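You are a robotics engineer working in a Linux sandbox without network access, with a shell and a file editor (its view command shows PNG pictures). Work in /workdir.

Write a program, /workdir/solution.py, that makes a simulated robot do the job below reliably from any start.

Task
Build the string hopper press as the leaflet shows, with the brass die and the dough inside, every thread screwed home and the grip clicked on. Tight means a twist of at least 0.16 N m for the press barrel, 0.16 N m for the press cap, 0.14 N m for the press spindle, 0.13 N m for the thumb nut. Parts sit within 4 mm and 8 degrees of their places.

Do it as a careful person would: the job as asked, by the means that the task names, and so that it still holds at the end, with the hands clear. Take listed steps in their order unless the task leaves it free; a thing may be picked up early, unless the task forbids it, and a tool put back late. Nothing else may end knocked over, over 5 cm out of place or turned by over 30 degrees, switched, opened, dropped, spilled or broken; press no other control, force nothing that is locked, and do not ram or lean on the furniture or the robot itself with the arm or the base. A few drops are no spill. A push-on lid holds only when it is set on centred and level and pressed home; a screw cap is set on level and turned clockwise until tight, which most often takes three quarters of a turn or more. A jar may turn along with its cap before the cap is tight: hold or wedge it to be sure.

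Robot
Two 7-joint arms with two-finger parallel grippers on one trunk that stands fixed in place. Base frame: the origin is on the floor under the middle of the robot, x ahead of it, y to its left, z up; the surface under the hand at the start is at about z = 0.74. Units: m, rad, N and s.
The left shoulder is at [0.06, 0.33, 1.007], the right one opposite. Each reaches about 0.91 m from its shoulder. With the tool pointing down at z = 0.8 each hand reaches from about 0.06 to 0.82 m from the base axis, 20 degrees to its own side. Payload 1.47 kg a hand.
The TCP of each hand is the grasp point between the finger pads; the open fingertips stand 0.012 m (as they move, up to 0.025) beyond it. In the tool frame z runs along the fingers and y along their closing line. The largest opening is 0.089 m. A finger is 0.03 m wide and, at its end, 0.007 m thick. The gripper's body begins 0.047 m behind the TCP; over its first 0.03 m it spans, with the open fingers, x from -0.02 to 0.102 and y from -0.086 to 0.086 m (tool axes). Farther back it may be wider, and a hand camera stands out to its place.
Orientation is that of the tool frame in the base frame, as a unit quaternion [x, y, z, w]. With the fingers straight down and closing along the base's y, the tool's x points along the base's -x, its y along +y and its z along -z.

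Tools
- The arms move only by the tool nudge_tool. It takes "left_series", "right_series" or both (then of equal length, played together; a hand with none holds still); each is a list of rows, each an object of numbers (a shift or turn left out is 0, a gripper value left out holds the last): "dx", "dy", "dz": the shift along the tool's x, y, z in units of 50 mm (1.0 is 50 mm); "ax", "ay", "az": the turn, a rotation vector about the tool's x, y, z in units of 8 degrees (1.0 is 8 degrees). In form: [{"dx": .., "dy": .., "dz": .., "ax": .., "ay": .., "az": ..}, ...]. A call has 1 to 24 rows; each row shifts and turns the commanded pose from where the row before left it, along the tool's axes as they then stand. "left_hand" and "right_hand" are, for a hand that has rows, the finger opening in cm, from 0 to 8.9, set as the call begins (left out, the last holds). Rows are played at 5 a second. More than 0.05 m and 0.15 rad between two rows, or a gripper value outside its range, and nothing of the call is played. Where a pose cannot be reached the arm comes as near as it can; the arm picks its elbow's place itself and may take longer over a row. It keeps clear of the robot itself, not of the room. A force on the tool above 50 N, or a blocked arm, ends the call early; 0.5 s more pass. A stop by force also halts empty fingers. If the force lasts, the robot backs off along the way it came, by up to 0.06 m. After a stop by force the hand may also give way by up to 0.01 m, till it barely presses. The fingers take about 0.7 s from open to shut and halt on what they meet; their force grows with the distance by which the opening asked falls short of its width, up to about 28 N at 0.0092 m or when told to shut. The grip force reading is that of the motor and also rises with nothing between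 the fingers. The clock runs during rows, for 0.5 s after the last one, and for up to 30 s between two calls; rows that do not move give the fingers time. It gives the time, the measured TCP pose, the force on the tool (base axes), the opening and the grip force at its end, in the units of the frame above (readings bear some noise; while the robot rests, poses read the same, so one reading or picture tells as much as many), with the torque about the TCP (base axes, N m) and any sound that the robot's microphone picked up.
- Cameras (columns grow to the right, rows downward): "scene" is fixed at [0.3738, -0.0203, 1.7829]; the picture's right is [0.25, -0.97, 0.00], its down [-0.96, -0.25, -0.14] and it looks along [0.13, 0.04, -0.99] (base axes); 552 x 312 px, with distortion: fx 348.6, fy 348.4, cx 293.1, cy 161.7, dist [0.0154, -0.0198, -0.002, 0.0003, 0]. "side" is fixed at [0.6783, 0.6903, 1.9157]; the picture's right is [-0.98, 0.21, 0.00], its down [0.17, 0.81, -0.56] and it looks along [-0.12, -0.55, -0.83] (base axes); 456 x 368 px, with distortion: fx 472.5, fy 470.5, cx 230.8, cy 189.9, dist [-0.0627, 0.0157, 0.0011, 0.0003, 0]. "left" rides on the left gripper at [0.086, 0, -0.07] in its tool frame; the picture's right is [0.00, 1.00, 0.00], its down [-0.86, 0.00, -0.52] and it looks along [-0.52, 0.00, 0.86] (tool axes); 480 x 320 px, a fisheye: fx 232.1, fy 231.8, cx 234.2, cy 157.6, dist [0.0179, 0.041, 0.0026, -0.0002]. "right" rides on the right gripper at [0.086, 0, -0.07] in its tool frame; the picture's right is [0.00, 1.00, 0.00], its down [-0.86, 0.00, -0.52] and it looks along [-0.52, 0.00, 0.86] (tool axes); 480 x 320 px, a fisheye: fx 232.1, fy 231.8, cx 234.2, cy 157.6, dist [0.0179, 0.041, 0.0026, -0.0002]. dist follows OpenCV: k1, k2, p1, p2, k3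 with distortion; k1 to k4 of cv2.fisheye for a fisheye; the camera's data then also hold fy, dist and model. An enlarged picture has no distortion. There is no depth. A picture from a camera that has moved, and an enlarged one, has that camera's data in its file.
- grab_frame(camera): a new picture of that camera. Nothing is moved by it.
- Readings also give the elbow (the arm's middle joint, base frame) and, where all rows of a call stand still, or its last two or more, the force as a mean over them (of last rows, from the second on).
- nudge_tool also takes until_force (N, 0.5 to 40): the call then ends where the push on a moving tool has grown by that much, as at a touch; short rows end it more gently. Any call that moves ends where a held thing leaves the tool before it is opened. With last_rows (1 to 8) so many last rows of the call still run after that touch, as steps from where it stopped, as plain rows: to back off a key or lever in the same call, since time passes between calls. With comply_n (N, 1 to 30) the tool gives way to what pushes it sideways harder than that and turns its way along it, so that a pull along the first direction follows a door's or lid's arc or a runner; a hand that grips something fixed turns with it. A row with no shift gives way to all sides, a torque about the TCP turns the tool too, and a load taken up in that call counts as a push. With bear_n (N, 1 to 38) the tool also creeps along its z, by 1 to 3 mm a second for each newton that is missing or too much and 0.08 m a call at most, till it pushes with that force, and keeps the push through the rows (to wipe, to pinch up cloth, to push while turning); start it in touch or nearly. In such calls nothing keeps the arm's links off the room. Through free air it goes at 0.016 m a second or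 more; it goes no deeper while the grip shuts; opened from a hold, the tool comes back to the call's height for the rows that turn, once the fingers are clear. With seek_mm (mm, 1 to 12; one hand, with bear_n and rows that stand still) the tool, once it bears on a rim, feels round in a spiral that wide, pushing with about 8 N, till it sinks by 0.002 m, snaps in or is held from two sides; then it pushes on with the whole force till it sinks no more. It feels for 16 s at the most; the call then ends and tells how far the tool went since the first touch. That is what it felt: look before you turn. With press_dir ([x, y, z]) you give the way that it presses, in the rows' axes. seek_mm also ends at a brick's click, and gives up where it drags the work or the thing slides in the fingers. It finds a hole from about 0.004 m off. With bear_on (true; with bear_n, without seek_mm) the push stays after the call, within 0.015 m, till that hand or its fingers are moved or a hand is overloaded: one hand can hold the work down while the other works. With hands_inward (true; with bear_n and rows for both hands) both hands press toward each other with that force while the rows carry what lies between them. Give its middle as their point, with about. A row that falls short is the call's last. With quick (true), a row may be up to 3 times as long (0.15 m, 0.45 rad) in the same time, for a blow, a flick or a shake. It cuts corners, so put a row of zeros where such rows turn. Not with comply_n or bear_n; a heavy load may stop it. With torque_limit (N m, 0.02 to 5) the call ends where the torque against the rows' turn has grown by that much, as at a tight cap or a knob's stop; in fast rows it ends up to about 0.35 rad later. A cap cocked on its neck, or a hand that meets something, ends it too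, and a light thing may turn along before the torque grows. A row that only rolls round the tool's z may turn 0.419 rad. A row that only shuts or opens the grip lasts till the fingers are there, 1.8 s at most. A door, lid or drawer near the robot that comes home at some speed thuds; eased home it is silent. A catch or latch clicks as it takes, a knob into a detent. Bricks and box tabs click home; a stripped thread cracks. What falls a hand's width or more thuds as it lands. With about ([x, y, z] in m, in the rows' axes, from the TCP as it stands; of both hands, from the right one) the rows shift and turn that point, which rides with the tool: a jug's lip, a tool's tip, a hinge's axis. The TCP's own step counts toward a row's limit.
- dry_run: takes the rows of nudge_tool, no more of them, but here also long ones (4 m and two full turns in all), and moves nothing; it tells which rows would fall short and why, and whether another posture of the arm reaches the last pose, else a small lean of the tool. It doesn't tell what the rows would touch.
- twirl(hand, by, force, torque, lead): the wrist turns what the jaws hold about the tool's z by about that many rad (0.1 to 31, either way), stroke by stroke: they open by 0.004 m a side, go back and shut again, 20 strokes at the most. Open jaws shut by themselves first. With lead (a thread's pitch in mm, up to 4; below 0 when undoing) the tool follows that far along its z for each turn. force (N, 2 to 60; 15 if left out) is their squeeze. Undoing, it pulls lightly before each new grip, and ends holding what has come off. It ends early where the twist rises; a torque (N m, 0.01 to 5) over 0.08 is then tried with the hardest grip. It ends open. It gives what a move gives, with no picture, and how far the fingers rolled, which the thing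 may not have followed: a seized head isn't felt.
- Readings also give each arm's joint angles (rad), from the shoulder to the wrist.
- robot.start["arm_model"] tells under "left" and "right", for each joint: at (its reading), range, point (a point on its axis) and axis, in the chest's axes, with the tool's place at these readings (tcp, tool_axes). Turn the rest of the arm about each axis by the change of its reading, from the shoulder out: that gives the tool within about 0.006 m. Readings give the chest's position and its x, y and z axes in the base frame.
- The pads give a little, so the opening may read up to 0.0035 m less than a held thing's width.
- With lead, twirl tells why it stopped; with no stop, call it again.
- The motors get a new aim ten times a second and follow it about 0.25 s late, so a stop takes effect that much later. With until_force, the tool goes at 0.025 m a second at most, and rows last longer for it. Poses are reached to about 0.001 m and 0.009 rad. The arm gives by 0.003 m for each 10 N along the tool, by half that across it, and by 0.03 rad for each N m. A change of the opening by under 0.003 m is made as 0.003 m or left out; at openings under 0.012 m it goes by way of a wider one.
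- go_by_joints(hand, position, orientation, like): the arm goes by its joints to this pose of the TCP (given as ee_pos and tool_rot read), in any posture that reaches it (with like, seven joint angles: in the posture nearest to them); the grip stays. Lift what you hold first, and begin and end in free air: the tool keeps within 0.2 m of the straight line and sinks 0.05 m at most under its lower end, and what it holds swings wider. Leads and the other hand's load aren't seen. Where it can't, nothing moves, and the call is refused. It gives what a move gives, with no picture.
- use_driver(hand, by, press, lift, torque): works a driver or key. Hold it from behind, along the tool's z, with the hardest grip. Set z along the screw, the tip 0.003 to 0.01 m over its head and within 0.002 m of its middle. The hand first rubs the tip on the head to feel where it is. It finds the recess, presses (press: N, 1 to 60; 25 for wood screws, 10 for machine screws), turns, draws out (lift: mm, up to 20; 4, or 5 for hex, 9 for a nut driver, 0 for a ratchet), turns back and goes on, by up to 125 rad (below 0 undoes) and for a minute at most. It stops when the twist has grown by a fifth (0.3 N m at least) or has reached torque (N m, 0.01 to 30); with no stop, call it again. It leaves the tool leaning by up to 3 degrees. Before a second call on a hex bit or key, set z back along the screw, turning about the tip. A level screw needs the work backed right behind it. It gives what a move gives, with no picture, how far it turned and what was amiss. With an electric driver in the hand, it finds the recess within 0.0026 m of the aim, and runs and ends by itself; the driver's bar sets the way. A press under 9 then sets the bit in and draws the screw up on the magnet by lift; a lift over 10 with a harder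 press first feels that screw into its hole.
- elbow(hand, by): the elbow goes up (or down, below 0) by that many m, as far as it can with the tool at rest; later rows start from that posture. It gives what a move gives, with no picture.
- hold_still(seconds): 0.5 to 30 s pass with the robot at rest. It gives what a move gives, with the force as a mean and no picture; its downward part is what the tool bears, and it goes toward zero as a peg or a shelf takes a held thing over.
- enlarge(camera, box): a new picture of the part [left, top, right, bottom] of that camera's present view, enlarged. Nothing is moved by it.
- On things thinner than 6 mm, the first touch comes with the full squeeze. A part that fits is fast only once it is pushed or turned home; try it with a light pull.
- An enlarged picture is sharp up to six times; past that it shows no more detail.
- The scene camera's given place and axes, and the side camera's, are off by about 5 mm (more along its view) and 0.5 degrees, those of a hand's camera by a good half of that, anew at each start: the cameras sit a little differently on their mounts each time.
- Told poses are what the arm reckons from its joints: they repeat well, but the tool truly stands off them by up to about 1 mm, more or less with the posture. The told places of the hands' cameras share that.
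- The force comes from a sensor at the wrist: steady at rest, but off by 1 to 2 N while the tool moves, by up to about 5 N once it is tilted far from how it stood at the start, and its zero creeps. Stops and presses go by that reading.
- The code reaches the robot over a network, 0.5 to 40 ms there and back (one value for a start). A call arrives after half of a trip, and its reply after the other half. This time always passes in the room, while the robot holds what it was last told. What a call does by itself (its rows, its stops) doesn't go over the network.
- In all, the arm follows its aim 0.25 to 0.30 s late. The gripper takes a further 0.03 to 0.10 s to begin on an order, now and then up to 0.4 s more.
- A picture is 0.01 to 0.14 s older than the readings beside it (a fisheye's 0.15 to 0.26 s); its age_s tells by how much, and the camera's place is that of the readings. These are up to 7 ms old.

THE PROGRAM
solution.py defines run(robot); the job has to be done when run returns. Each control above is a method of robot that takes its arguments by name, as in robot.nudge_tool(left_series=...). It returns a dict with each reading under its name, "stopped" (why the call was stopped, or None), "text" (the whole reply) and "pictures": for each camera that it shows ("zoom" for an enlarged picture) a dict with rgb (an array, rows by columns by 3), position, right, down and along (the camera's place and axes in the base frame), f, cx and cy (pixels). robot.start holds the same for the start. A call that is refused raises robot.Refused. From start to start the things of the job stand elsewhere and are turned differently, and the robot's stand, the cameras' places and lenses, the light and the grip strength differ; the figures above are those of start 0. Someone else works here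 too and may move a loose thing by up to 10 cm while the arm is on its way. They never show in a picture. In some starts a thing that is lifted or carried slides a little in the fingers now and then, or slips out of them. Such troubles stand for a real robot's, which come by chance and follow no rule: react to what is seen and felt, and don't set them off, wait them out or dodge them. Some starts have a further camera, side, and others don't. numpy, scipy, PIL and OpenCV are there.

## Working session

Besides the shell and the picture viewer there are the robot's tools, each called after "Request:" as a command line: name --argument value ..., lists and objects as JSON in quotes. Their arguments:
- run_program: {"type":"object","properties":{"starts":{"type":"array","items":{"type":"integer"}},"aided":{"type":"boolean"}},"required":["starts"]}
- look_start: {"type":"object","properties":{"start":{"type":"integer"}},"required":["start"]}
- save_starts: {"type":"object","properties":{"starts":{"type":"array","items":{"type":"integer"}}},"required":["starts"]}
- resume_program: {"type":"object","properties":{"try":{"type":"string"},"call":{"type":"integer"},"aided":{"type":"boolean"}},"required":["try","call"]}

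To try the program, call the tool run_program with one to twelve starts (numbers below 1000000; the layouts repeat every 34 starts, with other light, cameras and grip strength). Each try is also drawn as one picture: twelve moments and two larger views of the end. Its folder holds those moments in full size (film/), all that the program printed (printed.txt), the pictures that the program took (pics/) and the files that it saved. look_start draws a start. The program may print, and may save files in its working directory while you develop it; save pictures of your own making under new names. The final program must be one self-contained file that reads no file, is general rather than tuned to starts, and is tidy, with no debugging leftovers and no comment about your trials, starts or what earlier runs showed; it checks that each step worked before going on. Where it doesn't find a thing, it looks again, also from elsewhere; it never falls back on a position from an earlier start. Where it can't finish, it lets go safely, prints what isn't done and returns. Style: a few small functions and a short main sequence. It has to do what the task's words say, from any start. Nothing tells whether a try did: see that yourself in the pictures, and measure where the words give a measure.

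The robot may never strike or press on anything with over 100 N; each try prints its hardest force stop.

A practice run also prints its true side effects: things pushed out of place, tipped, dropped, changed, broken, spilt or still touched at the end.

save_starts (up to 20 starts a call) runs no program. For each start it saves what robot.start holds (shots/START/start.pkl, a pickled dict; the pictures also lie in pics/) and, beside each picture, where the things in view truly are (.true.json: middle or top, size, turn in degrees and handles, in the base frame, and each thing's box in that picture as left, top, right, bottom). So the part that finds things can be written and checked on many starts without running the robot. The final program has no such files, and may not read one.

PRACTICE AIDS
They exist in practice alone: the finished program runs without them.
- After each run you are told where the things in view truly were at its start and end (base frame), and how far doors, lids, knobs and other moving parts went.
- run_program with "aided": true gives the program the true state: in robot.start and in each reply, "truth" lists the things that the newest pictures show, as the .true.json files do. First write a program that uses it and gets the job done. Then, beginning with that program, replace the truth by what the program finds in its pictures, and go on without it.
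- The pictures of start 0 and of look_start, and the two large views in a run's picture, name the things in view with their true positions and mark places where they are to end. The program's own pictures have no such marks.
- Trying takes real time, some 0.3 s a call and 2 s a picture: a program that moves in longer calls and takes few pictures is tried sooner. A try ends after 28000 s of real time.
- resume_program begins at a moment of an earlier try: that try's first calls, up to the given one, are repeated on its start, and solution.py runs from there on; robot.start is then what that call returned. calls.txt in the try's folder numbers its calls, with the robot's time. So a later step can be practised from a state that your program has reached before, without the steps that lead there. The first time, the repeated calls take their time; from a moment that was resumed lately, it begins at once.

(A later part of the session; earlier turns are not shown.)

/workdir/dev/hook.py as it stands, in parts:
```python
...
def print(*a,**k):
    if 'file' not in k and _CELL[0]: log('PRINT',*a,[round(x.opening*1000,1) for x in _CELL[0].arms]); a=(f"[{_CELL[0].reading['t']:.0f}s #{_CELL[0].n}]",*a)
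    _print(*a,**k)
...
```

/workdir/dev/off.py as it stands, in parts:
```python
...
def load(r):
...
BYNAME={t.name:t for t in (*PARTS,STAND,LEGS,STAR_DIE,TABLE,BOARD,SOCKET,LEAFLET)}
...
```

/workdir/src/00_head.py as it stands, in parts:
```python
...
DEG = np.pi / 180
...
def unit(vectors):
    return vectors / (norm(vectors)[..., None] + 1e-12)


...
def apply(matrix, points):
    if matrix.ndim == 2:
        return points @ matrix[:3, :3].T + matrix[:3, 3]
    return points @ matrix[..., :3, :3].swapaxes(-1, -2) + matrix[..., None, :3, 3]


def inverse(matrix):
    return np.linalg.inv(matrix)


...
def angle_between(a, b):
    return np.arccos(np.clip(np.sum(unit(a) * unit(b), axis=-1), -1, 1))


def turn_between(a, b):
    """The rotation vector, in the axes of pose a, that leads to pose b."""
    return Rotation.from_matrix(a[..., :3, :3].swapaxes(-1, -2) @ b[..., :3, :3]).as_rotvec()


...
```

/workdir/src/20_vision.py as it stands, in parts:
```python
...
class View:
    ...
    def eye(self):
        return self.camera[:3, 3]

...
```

View /workdir/dev/m.png

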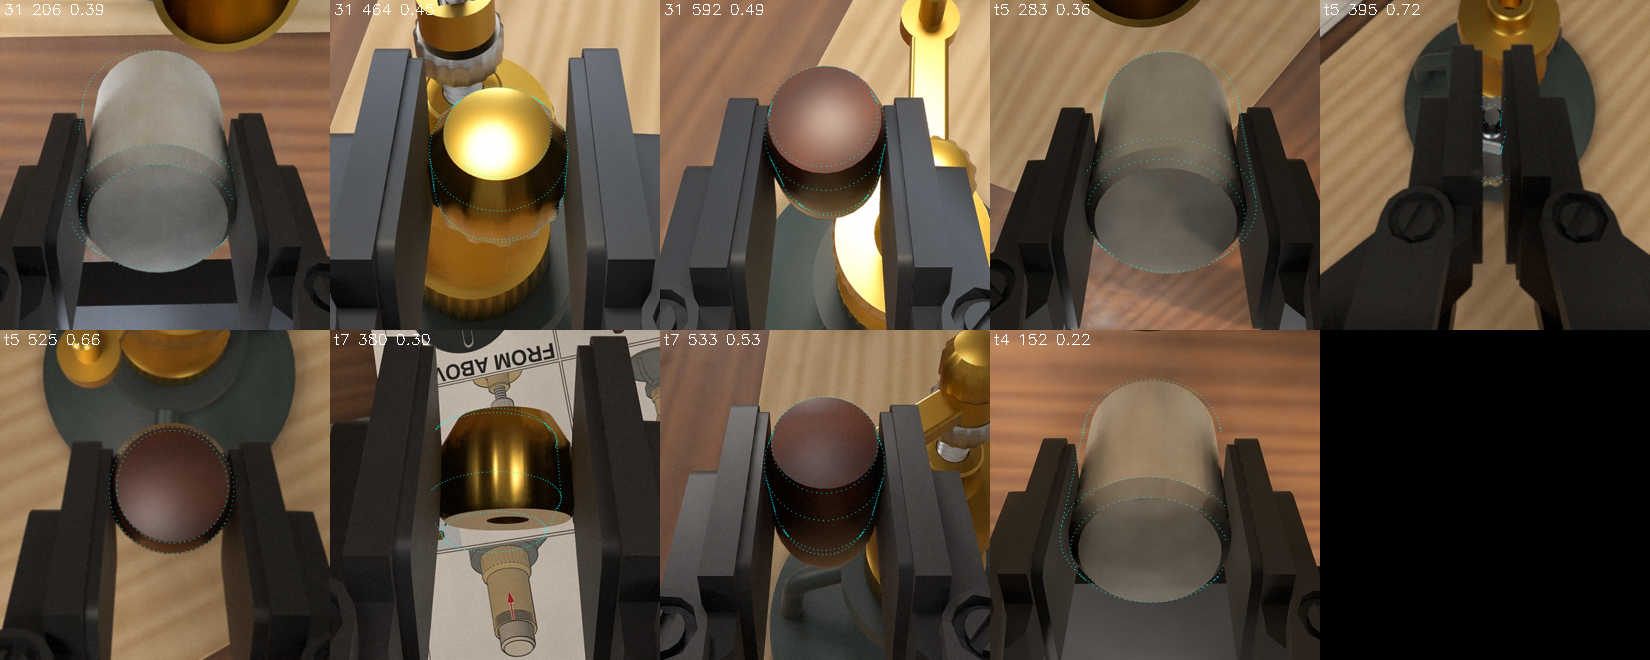

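```bash
cd /workdir; export OMP_NUM_THREADS=1 OPENBLAS_NUM_THREADS=1; cat > dev/t_align.py <<'E'
import sys; sys.path.insert(0,'/workdir/dev')
from off import *
import collections
np.set_printoptions(precision=1)
S=collections.defaultdict(list)
for run in sorted(sum((glob.glob(f'runs/{p}_start*') for p in sys.argv[1:]),[])):
    try: R=pickle.load(open(run+'/rec.pkl','rb'))
    except Exception: continue
    for a,b in zip(R,R[1:]):
        if a['tag']=='measure_load' and b['tag']=='measure_press' and a['truth'] and b['truth'] and b['score']>0.4:
            th,be=BYNAME[a['thing']],BYNAME[b['thing']]; T=a['views'][0]['tool'][:3,:3]
            if angle_between(T[:,2],-Z)>20*DEG: kind='L'
            else: kind='V'
            e=lambda r,t,k:(apply(r[k],t.middle)-r['truth']['centre'])*1000
            ax=np.array([unit((T[:,0]+T[:,2]*0.0)*[1,1,0]) if kind=='V' else unit(np.cross(T[:,1],-Z)),unit(T[:,1]*[1,1,0]),Z])
            S[th.name,kind].append(np.r_[ax@(e(a,th,'where')-e(b,be,'where')),ax@(e(a,th,'guess')-e(b,be,'where')),ax@(e(a,th,'guess')-e(b,be,'guess'))])
for k in S:
    a=np.array(S[k]); print(f'{k[0]:10}{k[1]} n={len(a):2} fit-fit mean',np.median(a[:,:3],0),'sd',a[:,:3].std(0),'| guess-fit',np.median(a[:,3:6],0),a[:,3:6].std(0),'| guess-guess',np.median(a[:,6:],0),a[:,6:].std(0))
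E
python3 dev/t_align.py 025 026 027; grep -h "^.*lower" runs/02[67]*/log.txt | wc -l; grep -h "sank\|felt\|seek" runs/02[67]*/log.txt | cut -d: -f2- | cut -c1-60 | sort | uniq -c
```

```text
brass die V n=12 fit-fit mean [-0.7  0.1 -0.5] sd [0.5 0.3 0.5] | guess-fit [-0.2  0.3 -0.1] [1.4 1.4 0.6] | guess-guess [-0.   0.3 -0. ] [1.5 1.2 0.7]
barrel    V n= 7 fit-fit mean [-1.  -0.2 -0.1] sd [0.7 0.3 0.4] | guess-fit [-0.5 -0.7  0. ] [2.1 1.2 0.4] | guess-guess [ 0.2 -0.7  0.1] [1.8 1.2 0.4]
dough     V n=11 fit-fit mean [-0.2 -0.3 -0.2] sd [0.6 0.7 0.5] | guess-fit [ 0.8 -0.6  0.2] [1.5 1.3 0.5] | guess-guess [ 0.2 -0.4  0.3] [1.5 1.  0.5]
piston    V n=11 fit-fit mean [-1.1  0.1 -0.2] sd [0.8 0.5 0.6] | guess-fit [-0.6  1.   0.2] [2.1 2.1 0.4] | guess-guess [-0.6  1.   0.2] [2.1 2.  0.4]
cap       V n=10 fit-fit mean [ 0.1  0.3 -0.6] sd [0.4 0.5 0.5] | guess-fit [ 0.2 -0.2 -0.7] [0.6 0.8 0.7] | guess-guess [ 1.4 -0.5 -0.6] [1.7 1.4 0.7]
spindle   L n=10 fit-fit mean [ 0.5  0.  -0.8] sd [0.6 0.3 0.9] | guess-fit [ 0.7 -0.1 -0.7] [0.9 0.6 0.8] | guess-guess [ 0.2  0.1 -0.7] [0.7 0.9 0.8]
crank     V n=10 fit-fit mean [-0.2 -0.2 -0.2] sd [0.6 0.3 0.8] | guess-fit [-0.1 -0.4 -0.1] [1.2 0.8 0.9] | guess-guess [-0.4 -0.2 -0.1] [0.9 0.9 0.9]
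thumb nut V n=10 fit-fit mean [-0.1  0.1 -0. ] sd [0.7 1.1 1.4] | guess-fit [-0.2 -0.  -0.1] [1.  1.2 1.4] | guess-guess [-0.2 -0.4 -0.1] [1.  0.6 1.4]
grip      V n= 3 fit-fit mean [ 0.1  0.3 -0.4] sd [0.3 0.6 0.8] | guess-fit [-0.1 -0.3 -0.3] [0.2 0.6 0.1] | guess-guess [-0.1  0.4 -0.3] [0.5 0.2 0.1]
piston    L n= 1 fit-fit mean [-0.9  0.7  0.1] sd [0. 0. 0.] | guess-fit [-2.1 -0.   0.5] [0. 0. 0.] | guess-guess [-2.6  0.2  0.6] [0. 0. 0.]
grip      L n= 8 fit-fit mean [0.4 0.1 0.4] sd [0.5 0.6 2.5] | guess-fit [ 0.2 -0.2  0.3] [0.8 0.5 2.6] | guess-guess [0.3 0.  0.3] [0.6 0.5 2.6]
cap       L n= 1 fit-fit mean [ 0.1  0.1 -1. ] sd [0. 0. 0.] | guess-fit [-1.4  0.8 -1.1] [0. 0. 0.] | guess-guess [-2.3  1.4 -1.1] [0. 0. 0.]
crank     L n= 2 fit-fit mean [-0.4 -0.6 -0. ] sd [0.1 0.1 0.3] | guess-fit [-0.6 -0.7 -0.3] [0.2 0.1 0.1] | guess-guess [-2.1 -0.6 -0.3] [0.7 1.  0.1]
barrel    L n= 5 fit-fit mean [ 0.4 -0.2  0.4] sd [6.5 0.7 1.1] | guess-fit [ 1.5  1.8 -0.3] [7.2 1.4 1.4] | guess-guess [ 1.1  2.2 -0.3] [6.9 1.7 1.4]
dough     L n= 1 fit-fit mean [ 0.9 -0.9  1.3] sd [0. 0. 0.] | guess-fit [0.7 1.6 2.3] [0. 0. 0.] | guess-guess [0.8 0.4 2.3] [0. 0. 0.]
spindle   V n= 1 fit-fit mean [-1.  -0.4 -0.2] sd [0. 0. 0.] | guess-fit [-1.  -1.9  1.2] [0. 0. 0.] | guess-guess [-2.  -1.2  1.2] [0. 0. 0.]
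thumb nut L n= 1 fit-fit mean [ 1.1 -0.3 -2.2] sd [0. 0. 0.] | guess-fit [ 0.8 -0.7 -1.6] [0. 0. 0.] | guess-guess [ 1.2 -0.3 -1.6] [0. 0. 0.]
102
     26  it sank and bears again, or is held from two sides; the com
```

```bash
cd /workdir; export OMP_NUM_THREADS=1 OPENBLAS_NUM_THREADS=1; cat > dev/t_align2.py <<'E'
import sys; sys.path.insert(0,'/workdir/dev')
from off import *
np.set_printoptions(precision=1)
for run in sorted(sum((glob.glob(f'runs/{p}_start*') for p in sys.argv[1:]),[])):
    try: R=pickle.load(open(run+'/rec.pkl','rb'))
    except Exception: continue
    G={}
    for a in R:
        if a['tag']=='measure_load' and a['truth'] and a['thing'] not in('dough','crank'):
            th=BYNAME[a['thing']]; T=a['views'][0]['tool']; c=a['views'][0]['corr']
            f=apply(inverse(T),apply(a['where'],th.middle))*1000; t=apply(inverse(T),np.array(a['truth']['centre']))*1000
            G.setdefault(str(c[:3,3]*1000)+str(turn_between(np.eye(4),c)/DEG),[]).append(f"{th.name[-3:]} {f[1]:.1f}/{t[1]:.1f}")
    for k,v in G.items(): print(run[5:8],run[-2:],k,' '.join(v))
E
python3 dev/t_align2.py 026 027
```

```text
026 t0 [-0.8  2.6 -3.9][ 0.   0.1 -0.1] die 0.9/0.9
026 t2 [-4.1  3.5  3.5][0.1 0.1 0.1] die -0.9/0.0 rel -0.6/0.0 ton -1.3/0.2 dle 0.0/-0.2
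026 t2 [-0.3  0.7 -0.3][ 0.  -0.2 -0. ] cap -0.1/-0.0 nut -0.1/0.3 rip 0.4/0.3 rip 0.5/-0.4
026 t4 [2.4 1.6 2.1][ 0.2 -0.  -0. ] die -0.9/0.1 rel 1.3/-0.6 ton -1.1/-0.2 ton 1.1/-0.0
026 t4 [-1.1 -3.8 -4.6][ 0.3  0.  -0.2] cap 0.6/-0.2 dle 0.3/0.3 nut -0.2/0.3 rip 0.5/-0.2
026 t5 [-0.3  1.3  6. ][ 0.2 -0.   0.1] die -0.4/0.5 rel -1.0/-0.0 rel -1.5/0.0 ton -2.2/-0.7
026 t5 [-2.6  0.2 -2.9][ 0.1 -0.1 -0. ] cap -0.4/-0.3 dle -0.2/-0.1
026 t7 [-1.4  1.6 -4.5][-0.  -0.1 -0. ] die 0.3/-0.2 rel 1.0/0.5 ton 1.6/0.1 nut 0.4/-0.4 nut 1.4/0.5
026 t7 [ 0.1 -2.6 -2.8][-0.   0.   0.1] cap -0.5/-0.5 dle 0.3/0.1 nut -2.2/-0.1 rip 0.4/0.5 rip 0.1/-0.3 rip 0.1/0.3 rip 0.9/-0.1
026 t8 [ 3.2  1.3 -0.9][-0.1  0.1  0.1] die 2.2/0.0 rel -1.7/-0.7 ton -1.0/-0.8
026 t8 [-0.6 -0.9  2.2][0.  0.  0.1] cap 0.5/0.4 dle 0.6/0.4 nut 0.2/1.0 rip 0.4/0.6
027 t0 [-0.5  2.6 -3.8][0.  0.1 0. ] die -1.5/-0.7 rel -1.4/0.2 ton 1.2/0.2 nut -2.0/-0.1
027 t0 [-1.6  1.1 -4.9][ 0.4 -0.1  0. ] cap 0.2/-0.2 dle 0.4/0.1 rip 0.2/-0.5
027 t1 [0.4 0.7 8.3][0.  0.1 0. ] die -2.0/-0.3 rel 0.7/0.6 ton -1.8/0.1
027 t1 [ 1.2 -1.8 -0.9][ 0.4  0.2 -0.2] cap 0.9/0.8 dle -0.2/-0.2 nut -0.2/-0.5 rip 0.4/-0.1
027 17 [-0.4  2.1  1.3][-0.   0.  -0.1] die 1.6/-0.2 ton -1.8/0.1 dle 1.6/-0.0
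027 17 [-2.7  1.1 -1.2][0.1 0.2 0.1] rel -0.3/0.1 cap -0.6/0.4 nut 0.2/-0.2 rip 0.2/-0.0
027 31 [0.5 1.1 1.6][ 0.2 -0.1 -0. ] die 0.8/0.0 rel 0.9/-0.1 rel 0.7/-0.4 rel 1.2/-0.3 ton 0.7/0.3 rip 1.3/-0.1
027 31 [ 2.9  1.3 -5.2][-0.  -0.1 -0. ] cap -0.1/-0.2 dle 0.2/-0.8 nut 0.4/-0.8 nut 0.4/0.1 nut -0.0/-0.2 rip 0.1/0.2
027 t5 [-0.3  1.   6.5][ 0.2 -0.   0. ] die -0.7/0.1 rel -1.7/-0.1 ton 1.7/0.2
027 t5 [-2.7  0.3 -3.1][ 0.1 -0.1  0. ] cap -0.3/-0.2 dle -0.9/-0.0 nut -0.2/0.2 rip -0.2/-0.1
```

```bash
cd /workdir; export OMP_NUM_THREADS=1 OPENBLAS_NUM_THREADS=1; cat > dev/t_align3.py <<'E'
import sys; sys.path.insert(0,'/workdir/dev')
from off import *
np.set_printoptions(precision=1)
for run in sys.argv[1:]:
    R=pickle.load(open(f'runs/{run}/rec.pkl','rb'))
    for a in R:
        if a['tag'] in ('measure_load','approach'):
            v=a['views'][0]; m=inverse(v['tool'])@v['told']; th=BYNAME[a['thing']]
            print(a['n'],a['tag'][:8],a['thing'][-4:],m[:3,3]*1000,(m[:3,2]*1000),'world off',v['tool'][:3,:3]@(m[:3,3]-[0.086,0,-0.07])*1000,'yaw',round(np.arctan2(v['tool'][1,0],v['tool'][0,0])/DEG),'ERR',(apply(a['where'],th.middle)-a['truth']['centre'])*1000)
E
python3 dev/t_align3.py 027_start1 | head -24
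```

```text
60 approach  die [ 88.3  -0.7 -70.7] [-516.9   -0.1  856.1] world off [-0.8  2.4 -0.2] yaw 92 ERR [-1.   2.1 -0.5]
67 measure_  die [ 87.3  -1.8 -69.9] [-516.5    0.3  856.3] world off [-0.5  2.2 -0.1] yaw 50 ERR [-0.3  2.2 -0.4]
91 approach rrel [ 85.    1.5 -69. ] [-517.6    0.3  855.6] world off [-0.7  1.8 -0.6] yaw -117 ERR [0.  2.7 0.6]
99 measure_ rrel [ 85.5   1.  -71.6] [-517.7   -0.5  855.5] world off [-1.   1.7 -0.1] yaw -92 ERR [ 0.   2.2 -0.3]
117 approach rrel [ 84.5  -1.1 -69.6] [-517.5   -0.8  855.7] world off [-0.7  1.8 -0.4] yaw -30 ERR [-0.1  3.  -0.6]
173 approach rrel [ 84.5  -1.1 -69.6] [-516.7   -1.2  856.2] world off [-0.6  1.7 -0.4] yaw -32 ERR [ 0.   3.2 -0.2]
193 approach ough [ 84.3   1.4 -69.7] [-517.4    0.5  855.8] world off [-0.8  2.1 -0.3] yaw -108 ERR [-0.2  3.3  0.4]
201 measure_ ough [ 84.8   1.7 -69.8] [-517.2    1.4  855.9] world off [-0.8  1.9 -0.2] yaw -121 ERR [ 0.9  2.3 -0.3]
224 approach ston [ 84.2  -1.5 -69.7] [-516.1   -1.2  856.5] world off [-0.9  2.2 -0.3] yaw -26 ERR [-0.8  3.2 -0.4]
232 measure_ ston [ 84.8  -1.7 -69.4] [-517.8    0.4  855.5] world off [-0.6  2.  -0.6] yaw -18 ERR [-1.2  2.4 -0.6]
256 approach cap [ 85.9   0.6 -69.7] [-516.9   -1.3  856. ] world off [-0.6 -0.1 -0.3] yaw -75 ERR [ 0.1 -1.5 -1. ]
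264 measure_ cap [ 85.9   0.6 -69.6] [-516.3   -1.2  856.4] world off [-0.6  0.2 -0.4] yaw -93 ERR [-0.1 -0.4 -0.6]
282 approach cap [ 85.6  -0.3 -69.6] [-516.5    0.2  856.3] world off [-0.4  0.1 -0.4] yaw 28 ERR [ 0.5 -0.2 -0.6]
304 approach ndle [ 86.5  -0.3 -70. ] [-517.1    0.8  855.9] world off [-0.5 -0.1 -0.3] yaw 159 ERR [ 0.9 -0.7  0.4]
311 measure_ ndle [ 86.5  -0.6 -69.5] [-517.9    0.8  855.4] world off [-0.8  0.5 -0. ] yaw 101 ERR [ 0.  -0.4 -0.2]
328 approach ndle [ 86.2  -0.9 -69.7] [-516.5    1.6  856.3] world off [-0.2  0.9 -0.3] yaw 28 ERR [ 0.4  0.1 -0.4]
350 approach rank [ 85.8  -0.3 -69.8] [-516.3   -0.1  856.4] world off [-0.2  0.2 -0.2] yaw 13 ERR [-0.1 -0.4 -1.2]
358 measure_ rank [ 85.9  -0.3 -69.6] [-517.7   -1.1  855.5] world off [-0.1  0.3 -0.4] yaw -10 ERR [-0.2 -0.6 -0.9]
383 approach  nut [ 86.9   0.  -69.8] [-517.5   -0.5  855.7] world off [-0.6  0.7 -0.2] yaw 134 ERR [ 0.1 -1.1 -0.3]
391 measure_  nut [ 86.7  -0.3 -69.7] [-518.4   -0.4  855.1] world off [-0.3  0.7 -0.3] yaw 94 ERR [ 0.3 -0.1 -0.2]
408 approach  nut [ 86.   -0.5 -69.7] [-515.7    0.2  856.8] world off [-0.3  0.4 -0.3] yaw 36 ERR [ 0.4 -0.9 -0.4]
436 approach grip [ 86.8  -0.6 -69.8] [-515.8    0.9  856.7] world off [-0.5  0.7 -0.3] yaw 86 ERR [ 0.  -2.  -0.4]
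443 measure_ grip [ 86.1  -0.4 -69.8] [-515.8    0.1  856.7] world off [-0.3  0.3  0. ] yaw 77 ERR [ 0.7  0.7 -1.1]
```

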